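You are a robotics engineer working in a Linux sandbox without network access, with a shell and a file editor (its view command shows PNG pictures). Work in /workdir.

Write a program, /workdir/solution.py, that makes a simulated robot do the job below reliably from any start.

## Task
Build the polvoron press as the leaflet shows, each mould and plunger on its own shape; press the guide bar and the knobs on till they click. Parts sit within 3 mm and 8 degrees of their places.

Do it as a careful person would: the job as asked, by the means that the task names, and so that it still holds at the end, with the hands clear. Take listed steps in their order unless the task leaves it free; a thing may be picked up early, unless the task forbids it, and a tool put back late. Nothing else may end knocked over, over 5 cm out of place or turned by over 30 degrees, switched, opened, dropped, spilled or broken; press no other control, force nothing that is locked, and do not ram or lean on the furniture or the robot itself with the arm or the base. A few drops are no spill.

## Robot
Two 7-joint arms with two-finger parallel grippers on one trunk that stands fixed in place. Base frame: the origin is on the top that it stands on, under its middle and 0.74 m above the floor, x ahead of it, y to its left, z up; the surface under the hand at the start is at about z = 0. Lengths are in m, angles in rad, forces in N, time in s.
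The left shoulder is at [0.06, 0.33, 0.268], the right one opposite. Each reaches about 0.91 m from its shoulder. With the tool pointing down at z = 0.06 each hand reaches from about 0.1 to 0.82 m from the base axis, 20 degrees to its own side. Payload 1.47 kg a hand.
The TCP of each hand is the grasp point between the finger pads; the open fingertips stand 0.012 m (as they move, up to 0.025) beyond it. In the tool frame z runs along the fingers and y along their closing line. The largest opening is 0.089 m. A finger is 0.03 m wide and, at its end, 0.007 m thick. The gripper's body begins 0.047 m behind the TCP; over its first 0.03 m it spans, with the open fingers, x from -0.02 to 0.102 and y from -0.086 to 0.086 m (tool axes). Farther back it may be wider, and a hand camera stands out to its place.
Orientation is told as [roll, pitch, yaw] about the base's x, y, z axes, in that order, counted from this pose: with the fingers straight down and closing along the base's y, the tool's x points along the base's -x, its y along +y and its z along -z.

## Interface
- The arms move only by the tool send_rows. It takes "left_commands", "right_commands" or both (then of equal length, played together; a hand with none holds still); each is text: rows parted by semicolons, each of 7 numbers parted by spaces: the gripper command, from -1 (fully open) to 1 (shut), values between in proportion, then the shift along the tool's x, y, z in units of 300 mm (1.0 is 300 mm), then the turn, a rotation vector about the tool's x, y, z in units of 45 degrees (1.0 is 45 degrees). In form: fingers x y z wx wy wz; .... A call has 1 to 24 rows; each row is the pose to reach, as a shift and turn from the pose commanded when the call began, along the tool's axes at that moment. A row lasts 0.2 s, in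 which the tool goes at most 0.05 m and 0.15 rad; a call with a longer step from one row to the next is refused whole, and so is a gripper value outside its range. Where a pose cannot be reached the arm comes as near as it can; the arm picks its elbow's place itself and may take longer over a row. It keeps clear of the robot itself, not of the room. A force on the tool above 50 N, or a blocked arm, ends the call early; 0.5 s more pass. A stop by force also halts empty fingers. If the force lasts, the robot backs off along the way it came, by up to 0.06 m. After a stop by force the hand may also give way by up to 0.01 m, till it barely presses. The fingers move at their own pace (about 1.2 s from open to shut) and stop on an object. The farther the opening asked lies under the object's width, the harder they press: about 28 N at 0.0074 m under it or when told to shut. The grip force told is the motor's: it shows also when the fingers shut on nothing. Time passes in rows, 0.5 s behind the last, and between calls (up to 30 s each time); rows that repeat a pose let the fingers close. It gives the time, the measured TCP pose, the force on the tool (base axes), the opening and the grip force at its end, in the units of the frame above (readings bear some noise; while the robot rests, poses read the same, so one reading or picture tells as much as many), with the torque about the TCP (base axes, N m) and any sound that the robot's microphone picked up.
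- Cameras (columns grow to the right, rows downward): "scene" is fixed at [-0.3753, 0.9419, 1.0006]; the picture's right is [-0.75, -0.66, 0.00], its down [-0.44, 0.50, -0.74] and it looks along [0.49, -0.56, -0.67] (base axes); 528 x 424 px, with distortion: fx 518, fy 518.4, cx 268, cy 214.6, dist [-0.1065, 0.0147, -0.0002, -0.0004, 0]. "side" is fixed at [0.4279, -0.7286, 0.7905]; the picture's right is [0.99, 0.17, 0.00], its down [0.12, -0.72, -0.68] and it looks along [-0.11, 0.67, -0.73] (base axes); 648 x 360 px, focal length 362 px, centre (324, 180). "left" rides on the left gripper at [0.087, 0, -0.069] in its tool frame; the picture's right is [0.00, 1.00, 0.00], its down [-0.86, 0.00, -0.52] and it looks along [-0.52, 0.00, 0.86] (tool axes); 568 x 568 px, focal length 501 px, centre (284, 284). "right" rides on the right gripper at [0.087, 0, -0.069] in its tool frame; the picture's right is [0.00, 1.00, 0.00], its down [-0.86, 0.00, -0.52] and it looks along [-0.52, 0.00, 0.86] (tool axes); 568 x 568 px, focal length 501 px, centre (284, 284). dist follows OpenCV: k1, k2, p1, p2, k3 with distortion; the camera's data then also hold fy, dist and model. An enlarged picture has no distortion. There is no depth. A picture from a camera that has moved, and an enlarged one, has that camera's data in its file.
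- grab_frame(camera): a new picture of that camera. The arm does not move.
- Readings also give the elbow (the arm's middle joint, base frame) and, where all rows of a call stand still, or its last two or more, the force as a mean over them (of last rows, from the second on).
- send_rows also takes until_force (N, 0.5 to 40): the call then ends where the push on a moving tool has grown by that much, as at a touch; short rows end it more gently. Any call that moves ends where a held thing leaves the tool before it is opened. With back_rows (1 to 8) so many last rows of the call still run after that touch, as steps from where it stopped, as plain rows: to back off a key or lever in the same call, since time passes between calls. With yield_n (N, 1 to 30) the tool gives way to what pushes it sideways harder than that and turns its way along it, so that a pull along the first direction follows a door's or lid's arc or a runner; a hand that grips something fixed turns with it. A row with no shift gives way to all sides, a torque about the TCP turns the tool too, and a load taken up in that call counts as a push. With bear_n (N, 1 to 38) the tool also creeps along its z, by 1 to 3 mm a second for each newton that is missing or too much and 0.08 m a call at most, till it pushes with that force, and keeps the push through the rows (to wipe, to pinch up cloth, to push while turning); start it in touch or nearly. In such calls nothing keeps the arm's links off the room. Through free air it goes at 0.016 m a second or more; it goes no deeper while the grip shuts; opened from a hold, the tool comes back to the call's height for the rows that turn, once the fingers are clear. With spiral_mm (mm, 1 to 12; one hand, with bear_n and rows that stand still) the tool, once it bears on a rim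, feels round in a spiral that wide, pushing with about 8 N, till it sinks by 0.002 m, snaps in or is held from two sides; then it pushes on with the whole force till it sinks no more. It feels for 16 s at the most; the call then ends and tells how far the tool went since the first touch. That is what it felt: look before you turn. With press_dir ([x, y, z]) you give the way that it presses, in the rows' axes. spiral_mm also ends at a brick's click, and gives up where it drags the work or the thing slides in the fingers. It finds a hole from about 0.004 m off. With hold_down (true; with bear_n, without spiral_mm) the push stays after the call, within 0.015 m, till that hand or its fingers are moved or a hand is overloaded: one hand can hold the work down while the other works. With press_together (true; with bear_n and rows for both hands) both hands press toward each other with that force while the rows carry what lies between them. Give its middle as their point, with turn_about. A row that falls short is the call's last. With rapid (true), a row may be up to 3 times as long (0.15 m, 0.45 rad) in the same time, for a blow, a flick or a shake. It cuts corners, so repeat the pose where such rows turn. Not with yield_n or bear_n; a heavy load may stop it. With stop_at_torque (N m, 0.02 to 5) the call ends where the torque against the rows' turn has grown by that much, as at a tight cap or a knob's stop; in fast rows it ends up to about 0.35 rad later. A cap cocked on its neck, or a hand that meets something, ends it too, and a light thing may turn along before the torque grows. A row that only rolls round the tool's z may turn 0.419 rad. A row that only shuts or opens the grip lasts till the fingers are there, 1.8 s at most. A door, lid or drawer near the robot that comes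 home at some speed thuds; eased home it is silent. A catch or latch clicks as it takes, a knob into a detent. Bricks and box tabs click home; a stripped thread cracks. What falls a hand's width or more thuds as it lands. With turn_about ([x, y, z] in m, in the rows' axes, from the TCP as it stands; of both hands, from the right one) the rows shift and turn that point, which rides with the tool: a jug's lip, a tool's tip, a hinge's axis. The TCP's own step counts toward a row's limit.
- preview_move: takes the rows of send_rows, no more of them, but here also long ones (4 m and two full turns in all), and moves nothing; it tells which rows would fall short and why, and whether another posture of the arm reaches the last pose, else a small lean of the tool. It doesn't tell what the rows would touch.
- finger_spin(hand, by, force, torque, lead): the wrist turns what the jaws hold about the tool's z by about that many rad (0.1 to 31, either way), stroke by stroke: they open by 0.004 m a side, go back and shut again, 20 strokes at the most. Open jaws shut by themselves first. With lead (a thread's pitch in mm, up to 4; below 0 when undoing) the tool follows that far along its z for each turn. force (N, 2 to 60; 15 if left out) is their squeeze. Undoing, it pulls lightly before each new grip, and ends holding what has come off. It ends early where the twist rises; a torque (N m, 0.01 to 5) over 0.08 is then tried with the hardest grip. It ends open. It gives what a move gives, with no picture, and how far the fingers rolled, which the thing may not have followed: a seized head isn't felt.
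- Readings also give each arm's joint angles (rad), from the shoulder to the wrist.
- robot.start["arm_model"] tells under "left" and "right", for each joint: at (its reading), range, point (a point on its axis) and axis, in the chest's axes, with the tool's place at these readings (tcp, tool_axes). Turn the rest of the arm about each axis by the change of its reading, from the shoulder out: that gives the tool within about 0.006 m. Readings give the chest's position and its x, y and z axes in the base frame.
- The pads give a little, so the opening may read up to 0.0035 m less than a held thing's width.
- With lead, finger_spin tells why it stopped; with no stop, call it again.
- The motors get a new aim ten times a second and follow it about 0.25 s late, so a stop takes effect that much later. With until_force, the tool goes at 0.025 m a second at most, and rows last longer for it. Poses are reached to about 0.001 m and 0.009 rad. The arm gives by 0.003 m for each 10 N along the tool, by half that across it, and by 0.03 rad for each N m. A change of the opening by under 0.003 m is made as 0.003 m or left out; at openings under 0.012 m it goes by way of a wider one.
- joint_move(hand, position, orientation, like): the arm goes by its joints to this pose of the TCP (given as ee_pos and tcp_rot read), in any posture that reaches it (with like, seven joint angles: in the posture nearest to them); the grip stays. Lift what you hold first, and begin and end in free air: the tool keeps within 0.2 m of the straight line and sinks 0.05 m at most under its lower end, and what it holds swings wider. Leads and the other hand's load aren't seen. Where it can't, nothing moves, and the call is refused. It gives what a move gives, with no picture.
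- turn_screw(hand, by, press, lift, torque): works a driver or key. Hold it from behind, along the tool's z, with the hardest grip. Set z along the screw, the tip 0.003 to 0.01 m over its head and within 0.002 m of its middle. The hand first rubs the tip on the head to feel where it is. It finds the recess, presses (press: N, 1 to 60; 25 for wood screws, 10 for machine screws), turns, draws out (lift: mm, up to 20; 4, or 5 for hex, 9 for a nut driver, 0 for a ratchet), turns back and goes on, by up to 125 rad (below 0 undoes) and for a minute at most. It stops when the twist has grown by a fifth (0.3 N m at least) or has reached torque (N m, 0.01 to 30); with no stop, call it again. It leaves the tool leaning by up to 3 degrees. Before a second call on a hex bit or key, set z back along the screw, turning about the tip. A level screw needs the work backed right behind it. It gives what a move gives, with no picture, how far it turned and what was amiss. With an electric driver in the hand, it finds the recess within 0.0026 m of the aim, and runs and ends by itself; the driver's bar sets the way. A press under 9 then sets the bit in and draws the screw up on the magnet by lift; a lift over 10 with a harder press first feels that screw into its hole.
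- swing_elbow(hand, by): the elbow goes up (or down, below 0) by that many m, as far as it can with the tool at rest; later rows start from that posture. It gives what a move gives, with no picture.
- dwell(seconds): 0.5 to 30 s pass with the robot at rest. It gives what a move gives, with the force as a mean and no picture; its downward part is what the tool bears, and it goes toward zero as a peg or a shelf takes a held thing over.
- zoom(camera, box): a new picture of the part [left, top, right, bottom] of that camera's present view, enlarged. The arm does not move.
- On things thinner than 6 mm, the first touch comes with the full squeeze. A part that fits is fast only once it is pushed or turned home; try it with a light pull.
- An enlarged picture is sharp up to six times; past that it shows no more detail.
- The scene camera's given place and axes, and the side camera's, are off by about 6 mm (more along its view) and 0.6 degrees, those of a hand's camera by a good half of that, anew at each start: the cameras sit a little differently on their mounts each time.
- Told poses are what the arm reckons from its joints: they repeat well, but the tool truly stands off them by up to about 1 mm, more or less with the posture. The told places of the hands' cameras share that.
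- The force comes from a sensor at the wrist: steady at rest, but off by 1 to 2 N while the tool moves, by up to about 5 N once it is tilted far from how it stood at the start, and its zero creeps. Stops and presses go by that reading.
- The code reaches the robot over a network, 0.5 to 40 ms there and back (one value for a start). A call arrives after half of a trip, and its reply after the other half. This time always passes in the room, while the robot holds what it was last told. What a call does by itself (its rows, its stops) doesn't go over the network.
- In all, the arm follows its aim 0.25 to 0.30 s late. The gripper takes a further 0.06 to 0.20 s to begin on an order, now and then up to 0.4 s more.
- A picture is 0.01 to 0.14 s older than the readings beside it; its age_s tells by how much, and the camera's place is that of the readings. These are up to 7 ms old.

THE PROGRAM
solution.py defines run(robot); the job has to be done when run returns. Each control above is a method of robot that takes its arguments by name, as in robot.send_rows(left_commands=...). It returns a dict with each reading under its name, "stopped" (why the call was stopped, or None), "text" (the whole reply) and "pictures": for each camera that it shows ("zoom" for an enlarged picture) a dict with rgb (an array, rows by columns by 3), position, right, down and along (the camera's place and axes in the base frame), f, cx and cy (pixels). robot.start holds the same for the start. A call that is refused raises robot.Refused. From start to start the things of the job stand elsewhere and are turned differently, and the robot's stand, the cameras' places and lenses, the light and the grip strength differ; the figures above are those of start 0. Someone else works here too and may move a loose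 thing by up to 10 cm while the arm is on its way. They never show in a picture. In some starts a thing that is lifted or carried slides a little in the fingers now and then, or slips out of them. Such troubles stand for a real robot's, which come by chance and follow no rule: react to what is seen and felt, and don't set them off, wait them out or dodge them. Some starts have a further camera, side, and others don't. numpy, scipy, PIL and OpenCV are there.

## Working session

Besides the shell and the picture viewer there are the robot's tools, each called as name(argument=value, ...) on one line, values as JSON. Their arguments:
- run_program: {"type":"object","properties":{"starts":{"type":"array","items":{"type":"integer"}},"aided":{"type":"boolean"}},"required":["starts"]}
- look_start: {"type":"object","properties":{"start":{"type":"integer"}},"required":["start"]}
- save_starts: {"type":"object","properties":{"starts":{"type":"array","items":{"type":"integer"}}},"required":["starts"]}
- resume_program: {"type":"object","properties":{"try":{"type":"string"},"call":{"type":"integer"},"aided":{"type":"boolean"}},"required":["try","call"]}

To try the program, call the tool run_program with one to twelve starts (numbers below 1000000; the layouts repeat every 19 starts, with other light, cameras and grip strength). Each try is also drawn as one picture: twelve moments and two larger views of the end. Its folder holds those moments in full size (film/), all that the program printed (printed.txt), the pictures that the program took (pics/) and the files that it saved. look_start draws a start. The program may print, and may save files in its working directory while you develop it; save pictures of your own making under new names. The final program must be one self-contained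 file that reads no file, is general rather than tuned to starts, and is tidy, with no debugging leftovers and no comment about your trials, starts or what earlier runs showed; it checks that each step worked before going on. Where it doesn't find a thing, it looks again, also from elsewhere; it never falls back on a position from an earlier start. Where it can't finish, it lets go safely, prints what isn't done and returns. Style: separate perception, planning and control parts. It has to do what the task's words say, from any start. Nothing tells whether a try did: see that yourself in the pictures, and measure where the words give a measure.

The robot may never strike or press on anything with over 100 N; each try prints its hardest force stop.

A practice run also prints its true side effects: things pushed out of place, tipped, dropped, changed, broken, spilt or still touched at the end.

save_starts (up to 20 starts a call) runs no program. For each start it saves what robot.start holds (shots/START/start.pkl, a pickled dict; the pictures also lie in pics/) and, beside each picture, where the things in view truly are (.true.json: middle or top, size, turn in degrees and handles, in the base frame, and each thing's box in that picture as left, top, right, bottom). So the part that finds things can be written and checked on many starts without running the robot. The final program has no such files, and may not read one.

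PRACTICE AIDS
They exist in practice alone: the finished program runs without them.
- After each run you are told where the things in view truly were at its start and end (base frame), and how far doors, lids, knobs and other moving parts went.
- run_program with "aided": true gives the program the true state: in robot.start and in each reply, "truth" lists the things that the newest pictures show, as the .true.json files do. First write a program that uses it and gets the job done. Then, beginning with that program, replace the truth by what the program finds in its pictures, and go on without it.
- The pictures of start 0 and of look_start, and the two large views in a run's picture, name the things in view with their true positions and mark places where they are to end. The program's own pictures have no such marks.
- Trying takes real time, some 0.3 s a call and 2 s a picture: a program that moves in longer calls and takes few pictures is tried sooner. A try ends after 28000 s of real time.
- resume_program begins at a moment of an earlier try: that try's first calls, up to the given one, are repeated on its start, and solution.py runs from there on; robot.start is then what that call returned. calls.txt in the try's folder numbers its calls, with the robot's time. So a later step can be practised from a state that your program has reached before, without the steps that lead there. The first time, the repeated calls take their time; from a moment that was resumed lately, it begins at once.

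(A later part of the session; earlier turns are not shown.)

```bash
cd /workdir; cat src/g_job.py
```

```text
# ==============================================================================================================
# The job.
# ==============================================================================================================

ROUNDS, MOVES_PER_ROUND = 2, 7


def bring_home(part, scout, fitter):
    """Works on one part till it is fitted, and looks for it anew whenever its place is in doubt."""
    seen = part.pose is not None and stands(part.pose)
    for _ in range(MOVES_PER_ROUND):
        if part.fitted or not (seen or scout.find(part)):
            return
        try:
            seen = fitter.advance(part)
        except Setback as setback:
            print(f"The {part.name}: {setback}.")
            log('SETBACK', part.name, setback)  # dev
            seen = False
            if isinstance(setback, BedMoved):
                scout.find_bed()


def build(scene, scout, fitter):
    """Goes through the leaflet's steps. A part that resists gets another turn after the others of its step."""
    for kind in (MOULD, PLUNGER, BAR, KNOB):
        step = [part for part in scene.parts if part.kind is kind]
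        for part in step * ROUNDS:
            bring_home(part, scout, fitter)
        if not all(part.fitted for part in step):
            return


def run(robot):
    scene = Scene()
    arms = Arms(robot, scene)
    scout = Scout(arms, scene)
    if scout.prepare():
        experiment(scene, arms, scout, Fitter(arms, scene))  # dev
        build(scene, scout, Fitter(arms, scene))
    else:
        print("The bed was not found.")
    arms.withdraw()
    left = [part.name for part in scene.loose()]
    print("Not fitted: " + ", ".join(left) + "." if left else "The press is built.")
```

```bash
cd /workdir; cat src/f4_fitter.py src/f3_scout.py
```

```text
# ---- Fitting a part ------------------------------------------------------------------------------------------


class Setback(Exception):
    """A step did not work out; the part is looked for and tried again."""


class BedMoved(Setback):
    """The bed has to be looked for, too."""


@dataclass
class Load:
    """A part in the fingers, and its pose in the tool's frame."""
    part: Part
    width: float
    hold: np.ndarray

    @property
    def grip(self):
        return Grip(inverse(self.hold), self.width, 0.0)

    def tool_for(self, place):
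        return place @ inverse(self.hold)


class Fitter:
    """Takes one part to its seat. Each step checks its result and raises Setback if it failed."""

    def __init__(self, arms, scene):
        self.arms, self.scene, self.tried = arms, scene, {part: [] for part in scene.parts}
        self.bar_upside_down = False

    @property
    def arm(self):
        return self.arms.working

    def planner(self, part):
        kinematics = {side: arm.kinematics for side, arm in self.arms.by_side.items()}
        return Planner(self.scene, part, kinematics, self.arm.side, self.tried[part])

    def advance(self, part):
        """Moves the part once: onto its seat, or first to where it stands better. Tells whether it was seen there."""
        transfer = self.approach(part)
        load = self.pick(part, transfer.grip)
        if not self.scene.on_bed(*transfer.place[:2, 3]):
            self.set_down(load, transfer.place)
            return False
        try:
            seat = transfer.place
            if part.kind is BAR and self.bar_upside_down:
                self.turn_over(load)
                seat = self.easiest_place(load, seats(self.scene, part))
            if seat is None or not self.carry_to(load, seat):
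                raise Setback("the hand did not get to its seat")
            seat = self.insert(load, seat)
        except Setback:
            self.check_hold(load)
            self.set_down(load, None)
            raise
        if part.kind.clicks:
            self.press((14, 22, 30))
        self.release(load)
        if part.kind.clicks and not self.arm.clicked:
            self.press_from_above(part, seat)
        part.pose = seat
        self.verify(part, seat)
        if part.kind is BAR:
            self.bar_upside_down = not part.fitted and is_home(part.pose, seat)
        return True

    # Taking hold

    def confirm(self, part):
        if not self.scene.confirm(part, self.arm.look):
            snap('gone', self.arm.look(), [], [])  # dev
            raise Setback("it is not where it was")

    def approach(self, part):
        """Brings an open hand above the part, and gives the transfer that is to be made."""
        for _ in range(3):
            transfer, planned = self.planner(part).next_move(), part.pose
            if not transfer:
                raise Setback("there is no way to take it")
            pick, place = part.pose @ transfer.grip.tool, transfer.place @ transfer.grip.tool
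            log('plan', part.name, transfer.side, round(transfer.cost, 2), desc(part.pose), np.degrees(tool_yaw(pick)).round(), np.degrees(tool_yaw(place)).round(), 'pitch', np.arcsin([pick[2, 0], place[2, 0]]), desc(transfer.place))  # dev
            arm = self.arms.engage(transfer.side, [at_height(pick, TRAVEL_Z), at_height(place, TRAVEL_Z)])
            arm.open_to(transfer.grip.width + PICK_ROOM)
            if not self.arms.travel(at_height(pick, TRAVEL_Z)):
                self.tried[part].append((arm.side, pick))
                continue
            lookout = highest_view(pick, part.pose[:3, 3] if stands(part.pose) else part.middle(part.pose))
            if lookout[2, 3] < TRAVEL_Z:
                arm.move(lookout, **GENTLY)
            self.confirm(part)
            distance, angle = difference(planned, part.pose)
            if distance < 6 * MM and angle < 0.15:
                return transfer
        raise Setback("the hand did not get to it")

    def pick(self, part, grip):
        """Feels its way down beside the part, stays clear of whatever the fingertips touch there, and grips."""
        arm, opening = self.arm, grip.width + PICK_ROOM
        standing = stands(part.pose)
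        above = part.pose[:3, 2] * (part.kind.height - part.kind.fingertip_z + 12 * MM) if standing else UP * 0.035
        self.tried[part].append((arm.side, part.pose @ grip.tool))
        if not arm.move(shifted(part.pose @ grip.tool, above + UP * 10 * MM), **GENTLY):
            raise Setback("the hand has no room above it")
        self.confirm(part)
        tool = part.pose @ grip.tool
        arm.move(shifted(tool, above), **GENTLY)
        spare = fingertip_reach(grip.width) - fingertip_reach(opening) + 1 * MM
        lowest = shifted(tool, -UP * (spare + 1.5 * MM))
        if not (arm.move(shifted(lowest, UP * 3 * MM), 5 * MM, until_force=4) and arm.move(lowest, MM, until_force=4)):
            tool = at_height(tool, max(tool[2, 3], arm.aim[2, 3] + spare))
        log('  down', (tool - part.pose @ grip.tool)[:3, 3] * 1000, (arm.aim - tool)[:3, 3] * 1000, arm.reading('force'))  # dev
        if difference(tool, part.pose @ grip.tool)[0] < 8 * MM and arm.move(tool):
            arm.open_to(0)
            log('  grip', arm.opening, round(grip.width, 4), arm.reading('grasp_force'), arm.reading('force'))  # dev
            if abs(arm.opening - grip.width) < (1.5 if standing else 2.5) * MM and arm.holds:
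                return Load(part, arm.opening, inverse(arm.aim) @ part.pose)
            arm.open_to(opening)
        arm.move(shifted(arm.aim, above))
        raise Setback("the fingers did not get it squarely")

    # Carrying

    def check_hold(self, load):
        if self.arm.reply["stopped"]:
            self.arm.rest(1.0)
        if not self.arm.holds:
            load.part.pose = self.arm.aim @ load.hold
            raise Setback("it slipped out of the fingers")

    def carry_to(self, load, place):
        """Takes the part to high above the place; tells whether it got there."""
        arm = self.arm
        self.check_hold(load)
        arm.move(carrying(load.part, arm.aim, load.hold))
        self.check_hold(load)
        above = carrying(load.part, load.tool_for(place), load.hold)
        self.arms.engage(arm.side, [above])
        start, end = (carrying(load.part, straightened(tool), load.hold) for tool in (arm.aim, above))
        posture, _ = best_posture(arm.kinematics, end, 0)
        wrist_turn = 0.0 if posture is None else posture[6] - arm.posture[6]
        arrived = arm.follow([*route(arm.kinematics, start, end, wrist_turn), above])
        self.check_hold(load)
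        if not arrived:
            log('  carry by joints', arm.posture, posture)  # dev
            arrived = self.arms.travel(shifted(above, UP * 0.05))
            self.check_hold(load)
        return arrived

    def turn_over(self, load):
        """Passes the bar to the other hand, which takes it from its underside and then is the working one."""
        giver, taker, room = self.arm, self.arms.idle, self.scene.room
        giver.move(at_height(giver.aim, 0.33))
        self.measure_hold(load)
        plan = plan_handover(giver.kinematics, taker.kinematics, load.hold)
        if plan is None:
            raise Setback("the hands cannot meet to turn it over")
        giving, taking, hold = plan
        taker.open_to(load.width + 20 * MM)
        met = (taker.travel(taking @ DRAWN_BACK, room) and giver.travel(giving @ DRAWN_BACK, room)
               and giver.move(giving) and giver.holds and taker.move(taking, **GENTLY))
        if met:
            taker.open_to(0)
        passed = met and abs(taker.opening - load.width) < 2.5 * MM
        log('  handover', met, passed, taker.opening, taker.reading('force'), desc(giving), desc(taking))  # dev
        keeper, other = (taker, giver) if passed else (giver, taker)
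        if passed:
            load.hold, self.bar_upside_down = hold, False
        other.open_to(load.width + 20 * MM)
        for arm in (other, keeper):
            arm.move(arm.aim @ DRAWN_BACK)
        other.travel(parkings(other.kinematics, room)[0][0], room)
        self.arms.working = keeper
        keeper.travel(tool_pose((0.33, 0.12 * keeper.kinematics.outward, 0.35), np.pi), room)
        self.check_hold(load)
        if not passed:
            raise Setback("the other hand did not get it")

    def measure_hold(self, load):
        """Sees how the part sits in the fingers; gives the picture."""
        part, arm = load.part, self.arm
        self.check_hold(load)
        view = arm.look(carry(arm.aim @ load.hold, UP * part.kind.outline_z / 2), 0.065 if part.kind is BAR else 0.04)
        fit = self.scene.fit_held(part, view, load.hold)
        log('    held', round(fit.score, 2), round(fit.support), desc(inverse(view.tool @ load.hold) @ fit.pose))  # dev
        snap('line', view, [(part.model, fit.pose)], [(self.scene.assembly(), self.scene.bed)])  # dev
        if fit.good(0.65):
            load.hold = inverse(view.tool) @ fit.pose
        elif fit.good(0):
            raise Setback("it sits askew in the fingers")
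        return view

    def easiest_place(self, load, places):
        return self.planner(load.part).placing(self.arm.side, load.grip, places, self.arm.posture)[1]

    def lower(self, load, place):
        """Carries the part to the place and lowers it till it touches; tells whether it got down."""
        arm, part = self.arm, load.part
        if not self.carry_to(load, place):
            return False
        with contextlib.suppress(Setback):
            self.measure_hold(load)
        self.check_hold(load)
        tool = load.tool_for(place)
        if arm.follow([at_height(tool, arm.aim[2, 3]), shifted(tool, UP * 0.02)], **GENTLY):
            arm.move(shifted(tool, -UP * 0.015), 5 * MM, until_force=4)
        touched = arm.reply["stopped"]
        self.check_hold(load)
        log('  set down', desc(arm.aim @ load.hold), arm.reading('force'))  # dev
        return part.lowest(arm.aim @ load.hold) - part.lowest(place) < (18 if touched else 3) * MM

    def set_down(self, load, place):
        """Sets the part down at the place. Failing that it tries other spots, and at last where the part was taken."""
        part = load.part
        places = self.planner(part).resting_places(np.eye(3) if place is None else place[:3, :3])
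        for _ in range(3):
            place = self.easiest_place(load, places) if place is None else place
            if place is None or self.lower(load, place):
                break
            places, place = [other for other in places if difference(other, place)[0] > 0.04], None
        if place is None:
            self.lower(load, part.pose)
        part.pose = self.arm.aim @ load.hold
        self.release(load)

    # Seating

    def measure_seat(self, load, seat, close):
        """Sees where the seat truly is."""
        scene, arm, part = self.scene, self.arm, load.part
        blockers = [(part.model, arm.aim @ load.hold)]
        wide = arm.look()
        fit = scene.track_bed([wide, close], blockers)
        log('    bed', round(fit.score, 2), round(fit.support), desc(fit.pose))  # dev
        if fit.good(0) and not fit.good(0.45):
            snap('nobed', wide, [], [(scene.assembly(), scene.bed)])  # dev
            raise BedMoved("the bed is not where it was")
        seat = nearest_turn(part, scene.seat_of(part), seat)
        return shifted(seat, scene.stem_offset(part, arm.look, blockers)) if part.kind is KNOB else seat

    def line_up(self, load, seat):
        """Brings the part just above its seat, as the camera sees both; gives the seat."""
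        arm, part = self.arm, load.part
        seat = self.measure_seat(load, seat, self.measure_hold(load))
        for _ in range(4):
            if self.easiest_place(load, [seat]) is None:
                seat = self.easiest_place(load, seats(self.scene, part))
                if seat is None or not self.carry_to(load, seat):
                    raise Setback("the hand has no room at the seat, as it holds the part now")
                seat = self.measure_seat(load, seat, self.measure_hold(load))
            near = shifted(seat, UP * (part.kind.entry + 5 * MM))
            tool = load.tool_for(near)
            clear = tool[2, 3] + (0.045 if part.kind is BAR else 0.018)
            high = max(clear, arm.aim[2, 3])
            arm.follow([at_height(arm.aim, high), at_height(tool, high), at_height(tool, clear)])
            self.check_hold(load)
            if not arm.move(tool, 5 * MM, until_force=6):
                self.check_hold(load)
                arm.move(shifted(arm.aim, UP * 8 * MM))
            close = self.measure_hold(load)
            if part.kind is not KNOB:
                seat = self.measure_seat(load, seat, close)
            distance, angle = difference(near, arm.aim @ load.hold)
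            log('  line', desc(inverse(seat) @ arm.aim @ load.hold))  # dev
            if distance < 3 * MM and angle < 0.04:
                return seat
        raise Setback("it cannot be lined up with its seat")

    def insert(self, load, seat):
        arm, kind = self.arm, load.part.kind
        arm.clicked = False
        for _ in range(3):
            seat = self.line_up(load, seat)
            tool = load.tool_for(seat)
            depth = tool[2, 3] + (3.0 if kind.clicks else 1.8) * MM
            arm.move(at_height(tool, max(arm.aim[2, 3], tool[2, 3] + kind.entry + 3 * MM)))
            arm.move(shifted(tool, -UP * 3 * MM), 4 * MM, until_force=8)
            self.check_hold(load)
            log('  insert', round((arm.measured()[2, 3] - tool[2, 3]) * 1000, 1), arm.reading('force'))  # dev
            if depth < arm.measured()[2, 3] < tool[2, 3] + kind.entry + 2 * MM:
                arm.bear_down(10, spiral_mm=3)
                arm.relax()
                self.check_hold(load)
                log('  spiral', round((arm.measured()[2, 3] - tool[2, 3]) * 1000, 1), arm.reading('force'))  # dev
            if arm.measured()[2, 3] <= depth or (kind.clicks and arm.clicked):
                return seat
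            arm.move(at_height(arm.aim, max(arm.aim[2, 3], tool[2, 3] + kind.entry) + 0.03), 0.012)
        raise Setback("it does not go onto its seat")

    def press(self, forces):
        """Presses ever harder till the click comes, or till the fingers slide."""
        arm = self.arm
        floor = arm.measured()[2, 3] - 5 * MM
        for force in forces:
            if not arm.clicked and arm.measured()[2, 3] > floor:
                arm.bear_down(force)
                log('  press', force, round((arm.measured()[2, 3] - floor) * 1000 - 5, 1), arm.reading('force'), arm.clicked)  # dev
        arm.relax()

    def press_from_above(self, part, seat):
        """Presses on the part's top with the shut fingertips."""
        arm = self.arm
        arm.move(at_height(arm.aim, max(arm.aim[2, 3], seat[2, 3] + part.kind.height + 0.04 + fingertip_reach(0))))
        arm.open_to(0)
        for x in (26 * MM, -26 * MM) if part.kind is BAR else (0, 0):
            top = tool_pose(carry(seat, [x, 0, part.kind.height]), tool_yaw(arm.aim)) @ pose(-UP * fingertip_reach(0))
            if not arm.clicked and arm.move(at_height(top, arm.aim[2, 3])):
                arm.move(shifted(top, -UP * 4 * MM), 4 * MM, until_force=6)
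                self.press((22, 30, 38, 45))
                arm.move(shifted(top, UP * 0.04))
        arm.open_to(FULL_OPENING / 2)

    def release(self, load):
        arm, kind = self.arm, load.part.kind
        arm.open_to(load.width + RELEASE_ROOM)
        along_pads = unit(UP - arm.aim[2, 1] * arm.aim[:3, 1])
        arm.move(shifted(arm.aim, along_pads * (kind.height - kind.fingertip_z + 25 * MM)))

    def verify(self, part, seat):
        """Sees whether the part sits where it should. One that has to click is home only when it did."""
        part.fitted = part.kind.clicks and self.arm.clicked
        if not part.fitted:
            fit = self.scene.seating(part, seat, self.arm.look)
            if not (fit.good() and is_home(fit.pose, seat)) and self.arms.look_at(self.arm.side, seat[:3, 3], 0.3):
                fit = self.scene.seating(part, seat, self.arm.look)
            if not fit.good():
                raise Setback("it is not on its seat")
            part.pose = fit.pose
            part.fitted = is_home(fit.pose, seat) and not part.kind.clicks
        log('  fitted', part.name, part.fitted)  # dev
# ---- Looking for things --------------------------------------------------------------------------------------

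# Where to look: the arm, how far ahead, and how far out to that arm's own side.
SURVEY_SPOTS = (("right", 0.32, 0.3), ("left", 0.32, 0.3), ("left", 0.32, 0.0), ("right", 0.3, 0.52),
                ("left", 0.3, 0.52), ("left", 0.12, 0.14), ("right", 0.12, 0.14), ("left", 0.15, 0.55),
                ("right", 0.15, 0.55), ("left", 0.45, 0.2), ("right", 0.45, 0.2))
BED_SPOTS = (("right", 0.34, 0.0), ("left", 0.34, 0.1), ("right", 0.34, 0.15), *SURVEY_SPOTS)


class Scout:
    """Takes the cameras to where they can find things."""

    def __init__(self, arms, scene):
        self.arms, self.scene = arms, scene

    def _tour(self, spots, seek):
        """Looks down at one spot after the other, till seek(look) tells that it has found what it wants."""
        return any(self.arms.look_at(side, np.array([x, y if side == "left" else -y, 0]), 0.45)
                   and seek(self.arms.working.look) for side, x, y in spots)

    def prepare(self):
        """Finds the bed, calibrates both cameras on it and finds the parts; tells whether the work can begin."""
        if not self.find_bed():
            return False
        self.scene.widen_room()
        for side in ("right", "left"):
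            if not (self.calibrate(side) or self.find_bed() and self.calibrate(side)):
                print(f"The {side} camera could not be calibrated; it is used as it is told to sit.")
        self._tour(SURVEY_SPOTS, self._first_survey)
        log('room', self.scene.room)  # dev
        log('survey', [(p.name, desc(p.pose) if p.pose is not None else None) for p in self.scene.parts])  # dev
        return True

    def find_bed(self):
        return self._tour(BED_SPOTS, self.scene.seek_bed)

    def _first_survey(self, look):
        missing = self.scene.survey(look)
        self.scene.widen_room()
        return not missing

    def _survey_afresh(self):
        for part in self.scene.loose():
            part.pose = None
        self._tour(SURVEY_SPOTS, lambda look: not self.scene.survey(look))

    def find(self, part):
        """Looks for a part around where it was last, then everywhere; it may have fallen over."""
        def seek(look):
            snap('find', look(), [], [])  # dev
            finds = [] if part.kind is BAR else scene.sight(part, look, last)
            if not finds:
                return part not in scene.survey(look)
            return any(self._examine(part, guess, view) for guess, view in finds[:2])

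        scene, last, part.pose = self.scene, part.pose, None
        spot = None if last is None else last[:3, 3] * [1, 1, 0]
        near = (spot is not None and self.arms.look_at(self.arms.nearest(spot), spot, 0.42)
                and (scene.seek_on_seat(part, self.arms.working.look, last) or seek(self.arms.working.look)))
        if not near and not self._tour(SURVEY_SPOTS, seek):
            self._survey_afresh()
        return part.pose is not None

    def _examine(self, part, guess, first_view):
        """Looks at what may be the part from two more sides; tells whether it is."""
        middle, views = part.middle(guess), [first_view]
        bearing = np.arctan2(guess[1, 2], guess[0, 2]) + np.pi / 4
        for aside in (0.08, -0.08):
            if self.arms.look_at(self.arms.nearest(middle), middle + aside * turn(UP * bearing)[:, 0], 0.3):
                views.append(self.arms.working.look(middle, part.span))
        return self.scene.settle(part, guess, views)

    def calibrate(self, side):
        """Finds how the hand's camera sits on its mount, by looking at the bed from four sides."""
        scene, views = self.scene, []
        middle = carry(scene.bed, UP * PLATE_Z)
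        bearing = np.arctan2(*(middle - self.arms.by_side[side].kinematics.shoulder)[1::-1])
        tools = [viewing_pose(middle, 0.32, bearing + yaw, pitch)
                 for yaw, pitch in ((0.8, 0.1), (2.3, 0.45), (3.9, 0.0), (5.5, 0.3))]
        arm = self.arms.engage(side, tools)
        for tool in tools:
            if self.arms.travel(tool):
                views += [arm.look(carry(scene.bed, [x, -0.01, PLATE_Z]), 0.06) for x in (-0.085, 0.085)]
        if len(views) < 4:
            return False
        mount, bed, agreement = calibrate(scene.assembly(), at_height(scene.bed, 0), views)
        log('calibrated', side, len(views), round(agreement, 2), desc(bed), desc(inverse(CAMERA_MOUNT) @ mount))  # dev
        if agreement > 0.6:
            arm.mount, scene.bed = mount, bed
        return agreement > 0.6
```

```bash
cd /workdir; cat src/e2_transfer.py src/b3_hand.py
```

```text
# ---- Grips and transfers -------------------------------------------------------------------------------------

PICK_ROOM, RELEASE_ROOM = 12 * MM, 8 * MM
EASY = 10
BAR_GRIP_SPOTS, BAR_TIPPING = (0, -26 * MM, 26 * MM), 0.62
HANDS_APART, DRAWN_BACK = 52 * MM, pose((0, 0, -0.12))
PITCHES = (0, -0.2, 0.2, -0.35, 0.35, -0.5, -0.65)
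TURNING_PITCHES = (-0.65, -0.6, -0.55, -0.5, -0.4, -0.15, 0.15, 0.5, 0.8, 0.85, 0.9, 0.95, 1.0)


@dataclass(frozen=True, eq=False)
class Grip:
    """A way to hold a part: the tool's pose in the part's frame, and the width between the pads."""
    tool: np.ndarray
    width: float
    cost: float


@dataclass(frozen=True, eq=False)
class Transfer:
    """One arm takes a part with a grip and sets it down at place."""
    side: str
    grip: Grip
    place: np.ndarray
    cost: float


def closing_lines(part):
    """(tool yaw, middle, width, cost) of each direction in which the pads hold the upright part firmly."""
    yaws = np.arange(24) * np.pi / 12
    if part.kind is BAR:
        return [(yaw, (x, 0), 2 * BAR_HALF_WIDTH, 3.0 * (x != 0)) for yaw in (0, np.pi) for x in BAR_GRIP_SPOTS]
    if part.kind is not MOULD:
        return [(yaw, np.zeros(2), 13 * MM if part.kind is PLUNGER else 2 * KNOB_RADIUS, 0.0) for yaw in yaws]
    shape, lines = part.shape, []
    for yaw in yaws:
        across = np.array([-np.sin(yaw), np.cos(yaw)])
        reach = shape.outline(MOULD_WALL, 360)[0] @ across
        flats = np.pi / 2 if shape.long_radius else np.pi / 3 if shape.sides == 3 else shape.period
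        if not flats or abs(wrap(yaw + np.pi / 2 - shape.first_side, flats)) < 1e-6:
            width = reach.max() - reach.min()
            lines.append((yaw, across * (reach.max() + reach.min()) / 2, width, 2.0 * (width > 45 * MM)))
    return lines


def grips(part, pitches):
    for (yaw, middle, width, cost), pitch in itertools.product(closing_lines(part), pitches):
        aside = -9 * MM * np.clip(pitch / 0.3, -1, 1)
        height = part.kind.fingertip_z + (PAD_HALF_WIDTH - abs(aside)) * abs(np.sin(pitch))
        tool = tool_pose((*middle, height), yaw, pitch) @ pose((-aside, 0, -fingertip_reach(width)))
        yield Grip(tool, width, cost + 5 * abs(pitch))


def can_set_down(part, grip, place):
    """Whether the part meets the table about as soon as the fingertips do."""
    corners = carry(place @ grip.tool, [(x, 0, fingertip_reach(grip.width)) for x in (-PAD_HALF_WIDTH, PAD_HALF_WIDTH)])
    return corners[:, 2].min() > part.lowest(place) - 4 * MM


def waist_grips(part, place, yaw, pitch):
    """Grips with this lean along a toppled part's waist; those whose pads cover most of it come first."""
    line = carry(place, np.outer(np.linspace(*part.kind.waist, 16), UP))
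    tool = tool_pose((*line.mean(0)[:2], max(part.lowest(place) + 1.5 * MM, line[:, 2].min() - 7 * MM)), yaw, pitch)
    width = 2 * COLLAR_RADIUS if part.kind is PLUNGER else np.ptp(carry(place, part.model.skin) @ tool[:3, 1])
    tool = tool @ pose((PAD_HALF_WIDTH * np.sign(tool[2, 0]), 0, -fingertip_reach(width)))
    found = []
    for offset in np.arange(-20, 21) * MM:
        slid = shifted(tool, offset * np.array([np.cos(yaw), np.sin(yaw), 0]))
        local = carry(inverse(slid), line)
        covered = (np.abs(local[:, 0]) < PAD_HALF_WIDTH) & (local[:, 2] < fingertip_reach(width))
        length = np.ptp(part.kind.waist) * covered.mean()
        if length > 6 * MM:
            found.append(Grip(inverse(place) @ slid, width, (max(15 * MM - length, 0) / (5 * MM)) ** 2 - length))
    return sorted(found, key=lambda grip: grip.cost)


def misses_head(part, grip, place):
    """Whether the fingers come down clear of a lying plunger's head."""
    head = carry(place, part.model.skin[part.model.skin[:, 2] <= HEAD_HEIGHT])
    tools = [shifted(place @ grip.tool, UP * rise) for rise in (0, 0.01, 0.02)]
    return all(hand_gaps(tool, grip.width, head).min() > 2.5 * MM for tool in tools)


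def edge_grips(place):
    """Grips on the upper edge of a guide bar that stands on its edge."""
    middle = pose(UP * BAR_HEIGHT / 2, turn([-np.sign(place[2, 1]) * np.pi / 2, 0, 0]))
    for x, yaw, pitch in itertools.product(BAR_GRIP_SPOTS, (0, np.pi), PITCHES[:3]):
        tool = tool_pose((x, 0, 3 * MM), yaw, pitch) @ pose((0, 0, -fingertip_reach(BAR_HEIGHT)))
        yield Grip(middle @ tool, BAR_HEIGHT, 3.0 * (x != 0) + 5 * abs(pitch))


def turning_grips(part, place, rotation):
    """For each lean of the hand, the best grip that takes the toppled part and sets it down with this rotation."""
    if part.kind is BAR:
        yield from edge_grips(place)
        return
    axis = place[:3, 2]
    yaws = np.arange(12) * np.pi / 6 if axis[2] < -0.7 else np.arctan2(axis[1], axis[0]) + np.array([0, np.pi])
    for yaw, pitch in itertools.product(yaws, TURNING_PITCHES):
        turned = rotation @ place[:3, :3].T @ tool_pose((0, 0, 0), yaw, pitch)[:3, :3]
        if turned[2, 2] < -0.2 and abs(turned[2, 1]) < 0.2:
            yield from itertools.islice((grip for grip in waist_grips(part, place, yaw, pitch)
                                         if can_set_down(part, grip, pose(rotation=rotation))
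                                         and (part.kind is not PLUNGER or misses_head(part, grip, place))), 1)


class Clearance:
    """How much room the hand has among the things on the table, and before whatever stands around them."""

    def __init__(self, scene, without):
        self.points = np.vstack([carry(place, model.skin) for model, place in scene.things(without)])
        self.room = scene.room

    def hand_cost(self, tool, opening):
        corners = carry(tool, hand_corners(opening))
        headroom = corners[:, 2].min() - 15 * MM
        if headroom < 1.5 * MM:
            return np.inf
        gaps = hand_gaps(tool, opening, self.points)
        fingers, body = gaps[:4].min(), min(gaps[4:].min(), headroom)
        overhang = self.room.overhang(corners)
        if min(fingers, body) < 1.5 * MM or overhang > 0.045:
            return np.inf
        shortfalls = (6 * MM - fingers) / (2 * MM), (15 * MM - body) / (6 * MM), (overhang + 0.01) / 0.02
        return (np.maximum(shortfalls, 0) ** 2).sum()

    def wrist_cost(self, limbs):
        """The same for the forearm and the wrist, which come low when the hand leans far."""
        wrist = limbs[6:18]
        gap = min(wrist[:, 2].min() - 15 * MM, gap_between(wrist, self.points) if wrist[:, 2].min() < 0.22 else 1)
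        return np.inf if gap < 0.075 else (max(0.11 - gap, 0) / 0.02) ** 2

    def is_free(self, points):
        """Whether something may be put down on these points: ahead of the arms' feet, and clear of all things."""
        return (points[:, 0].min() > 0.13 and self.room.overhang(points) < -0.02
                and gap_between(points[:, :2], self.points[:, :2]) > 0.04)


class Planner:
    """Plans the moves of one part. It shuns the arms and tool poses, (side, tool), with which taking it has failed."""

    def __init__(self, scene, part, kinematics, working_side, failed):
        self.scene, self.part, self.kinematics = scene, part, kinematics
        self.working_side, self.failed = working_side, failed
        self.clearance, self._rated = Clearance(scene, part), {}

    def next_move(self):
        """The next step toward the seat if that is easy, else a move after which it is; None if the part is stuck."""
        part = self.part
        step = self._seating if stands(part.pose) else self._standing_up
        direct = step(part.pose)
        if direct and direct.cost < EASY:
            return direct
        return self._preparing(step, direct.cost if direct else np.inf) or direct

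    def _seating(self, start):
        for pitches in (PITCHES[:1], PITCHES):
            transfer = self._easiest(start, grips(self.part, pitches), seats(self.scene, self.part))
            if transfer and transfer.cost < 2.5:
                break
        return transfer

    def _standing_up(self, start):
        """A toppled part is set upright. The bar is set down leaning so far that it tips onto its broad side."""
        lean = np.sign(start[2, 1]) * (np.pi / 2 - BAR_TIPPING) if self.part.kind is BAR else 0
        rotation = turn([lean, 0, 0])
        return self._easiest(start, turning_grips(self.part, start, rotation), self.resting_places(rotation)[:72])

    def _preparing(self, step, limit):
        """A transfer to a resting place from which the step is easy. What stands on its top is laid on its side."""
        part = self.part
        if part.pose[2, 2] < -0.7:
            rotations = [part.on_side @ turn(UP * roll) for roll in np.arange(12) * np.pi / 6]
        else:
            rotations = [np.eye(3) if stands(part.pose) else part.pose[:3, :3]]
        for rotation in rotations:
            holds = list(grips(part, PITCHES) if stands(part.pose) else turning_grips(part, part.pose, rotation))
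            firsts = [self._easiest(part.pose, holds, [place]) for place in self.resting_places(rotation)]
            for first in sorted(filter(None, firsts), key=lambda first: round(first.cost / 4))[:40]:
                second = first.cost + 2 < limit and step(first.place)
                if second and second.cost < min(EASY, limit - first.cost):
                    return first
        return None

    def resting_places(self, rotation):
        """Poses with this rotation, turned every way, on spots known to be level and free; the nearest come first."""
        scene, part, here = self.scene, self.part, [self.part.pose[:3, 3]]
        spots = [spot for spot in scene.beside_bed() + (scene.level_spots if part.kind is not BAR else [])
                 if tilt_of(part.pose) > 0.06 or distance_to(spot, here) > 0.02]
        spots.sort(key=lambda spot: distance_to(spot, here))
        places = [part.resting(turn(UP * yaw) @ rotation, spot)
                  for spot in spots for yaw in yaw_of(scene.bed) + np.arange(12) * np.pi / 6]
        reach = BAR_HALF_LENGTH if part.kind is BAR else 0
        axis = [(x, 0, part.kind.height / 2) for x in spaced(-reach, reach, 0.03)]
        return [place for place in places if self.clearance.is_free(carry(place, axis))]

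    def _easiest(self, start, holds, places):
        picks, best = [], None
        for side, grip in itertools.product(self.kinematics, holds):
            pick = start @ grip.tool
            cost, posture = self._rate(side, pick, grip.width + PICK_ROOM)
            alike = np.array([pick[:3, 1] @ tool[:3, 1] for _, tool in self.failed if difference(pick, tool)[0] < 0.02])
            cost += grip.cost + (3 * alike ** 2 + 2 * np.maximum(alike, 0)).sum()
            cost += (side != self.working_side) + 0.7 * sum(side == failed_side for failed_side, _ in self.failed)
            picks.append((cost, side, grip, posture))
        for cost, side, grip, posture in sorted(picks, key=lambda pick: pick[0]):
            if cost < (best.cost if best else np.inf):
                more, place = self.placing(side, grip, places, posture)
                if cost + more < (best.cost if best else np.inf):
                    best = Transfer(side, grip, place, cost + more)
        return best

    def placing(self, side, grip, places, posture_before):
        """The cost and the place where the arm most easily sets down what it holds; (inf, None) if nowhere."""
        options = [(np.inf, None)]
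        for place in places:
            cost, posture = self._rate(side, place @ grip.tool, grip.width + RELEASE_ROOM)
            if np.isfinite(cost) and (self.part.kind is BAR or can_set_down(self.part, grip, place)):
                options.append((cost + 0.25 * abs(posture[6] - posture_before[6]), place))
        return min(options, key=lambda option: option[0])

    def _rate(self, side, tool, opening):
        """A tool pose's cost by the room around the arm and the ease of the posture, and the posture above it."""
        key = side, *np.round(tool[:3].ravel(), 3)
        if key not in self._rated:
            self._rated[key] = self._rate_anew(side, tool, opening)
        return self._rated[key]

    def _rate_anew(self, side, tool, opening):
        kinematics = self.kinematics[side]
        other = next(other for other in self.kinematics.values() if other is not kinematics)
        cost = self.clearance.hand_cost(tool, opening)
        cost += (max(0.45 - distance_to(tool[:3, 3], [other.shoulder]), 0) / 0.13) ** 2
        for height in (tool[2, 3], max(tool[2, 3] + 0.03, TRAVEL_Z)):
            posture, strain = best_posture(kinematics, at_height(tool, height), opening) if cost < np.inf else (None, 0)
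            limbs = None if posture is None else kinematics.limbs(posture)
            gap = 0 if posture is None else plan_parking(other, limbs, self.scene.room)[0]
            if gap < LEAST_GAP + 0.02:
                return np.inf, None
            cost += strain / 2 + self.clearance.wrist_cost(limbs) + (max(LEAST_GAP + 0.07 - gap, 0) / 0.05) ** 2
        return cost, posture


def carrying(part, tool, hold):
    """The tool raised so that the part passes over everything on the table, even if it slides a little."""
    height = POST_Z + (55 if part.kind is BAR else 25) * MM
    return shifted(tool, UP * max(height - part.lowest(tool @ hold), 0))


def seats(scene, part):
    """The part's seat in each of the turns in which it fits."""
    yaws = np.arange(0, 2 * np.pi - 0.01, part.period or np.pi / 12)
    return [scene.seat_of(part) @ upright(0, 0, 0, yaw) for yaw in yaws]


def plan_handover(giver, taker, hold):
    """The tool poses in which one hand holds the bar out sideways and the other takes it from its underside,
    and how that one then holds it. None if the arms cannot meet so."""
    options, held_at = [], inverse(hold)[0, 3]
    for x, roll, aside, yaw in itertools.product((0.3, 0.37), np.arange(8) * np.pi / 4, (-1, 1), (0, np.pi)):
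        bar = pose((x, 0, 0.38), turn([-giver.outward * np.pi / 2, 0, 0]) @ turn(UP * roll))
        spot = held_at + aside * HANDS_APART
        grip = tool_pose((spot, 0, BAR.fingertip_z), yaw) @ pose((0, 0, -fingertip_reach(2 * BAR_HALF_WIDTH)))
        giving, taking = bar @ inverse(hold), bar @ BAR_OVERTURNED @ grip
        strain = sum(best_posture(arm, tool @ back)[1] for arm, tool in ((giver, giving), (taker, taking))
                     for back in (np.eye(4), DRAWN_BACK))
        options.append((strain + 50 * abs(spot), giving, taking, inverse(grip)))
    strain, *plan = min(options, key=lambda option: option[0])
    return plan if strain < np.inf else None
# ---- The hand ------------------------------------------------------------------------------------------------

FULL_OPENING, PAD_HALF_WIDTH = 88.7 * MM, 15 * MM
CAMERA_TILT = np.arcsin(0.517)
CAMERA_MOUNT = pose((87 * MM, 0, -69.4 * MM), turn([0, -CAMERA_TILT, 0]) @ turn(UP * np.pi / 2))


def fingertip_reach(opening):
    """How far the fingertips stand beyond the TCP; they swing forward as they close."""
    sideways = 35 * MM - (FULL_OPENING - opening) / 2
    return np.sqrt((54.7 * MM) ** 2 - sideways ** 2) - 30 * MM


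def hand_boxes(opening):
    """The hand as boxes (low corner, high corner) in the tool's frame: pads, their backs, knuckles, then the rest."""
    gap, tip = opening / 2 / MM, fingertip_reach(opening) / MM
    finger = np.array([[(-15, gap, tip - 40), (15, gap + 7, tip)],
                       [(-9, gap, tip - 45), (9, gap + 13, tip - 9)],
                       [(-14, gap, tip - 56), (14, gap + 26, tip - 42)]])
    links = 53 + 0.84 * gap
    body = [[(-14, -links, -85), (14, links, tip - 54)],
            [(-21, -52, -65), (31, 52, -47)],
            [(-27, -54, -90), (34, 54, -62)],
            [(-58, -54, -150), (40, 54, -82)],
            [(-42, -42, -260), (42, 42, -150)],
            [(74, -14, -100), (112, 14, -64)],
            [(40, -7, -128), (90, 7, -86)]]
    fingers = np.stack([finger, np.sort(finger * [1, -1, 1], axis=1)], 1).reshape(-1, 2, 3)
    return np.vstack([fingers, body]) * MM


def hand_corners(opening):
    """The corners of the hand's boxes, but for the fingers."""
    boxes = hand_boxes(opening)[6:]
    return np.concatenate([np.c_[boxes[:, a, 0], boxes[:, b, 1], boxes[:, c, 2]]
                           for a, b, c in itertools.product((0, 1), repeat=3)])


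@functools.lru_cache(maxsize=64)
def finger_model(opening):
    """The two fingers as solids in the tool's frame."""
    model = Model()
    for low, high in hand_boxes(opening)[:6]:
        model.box(low, high)
    return model
```

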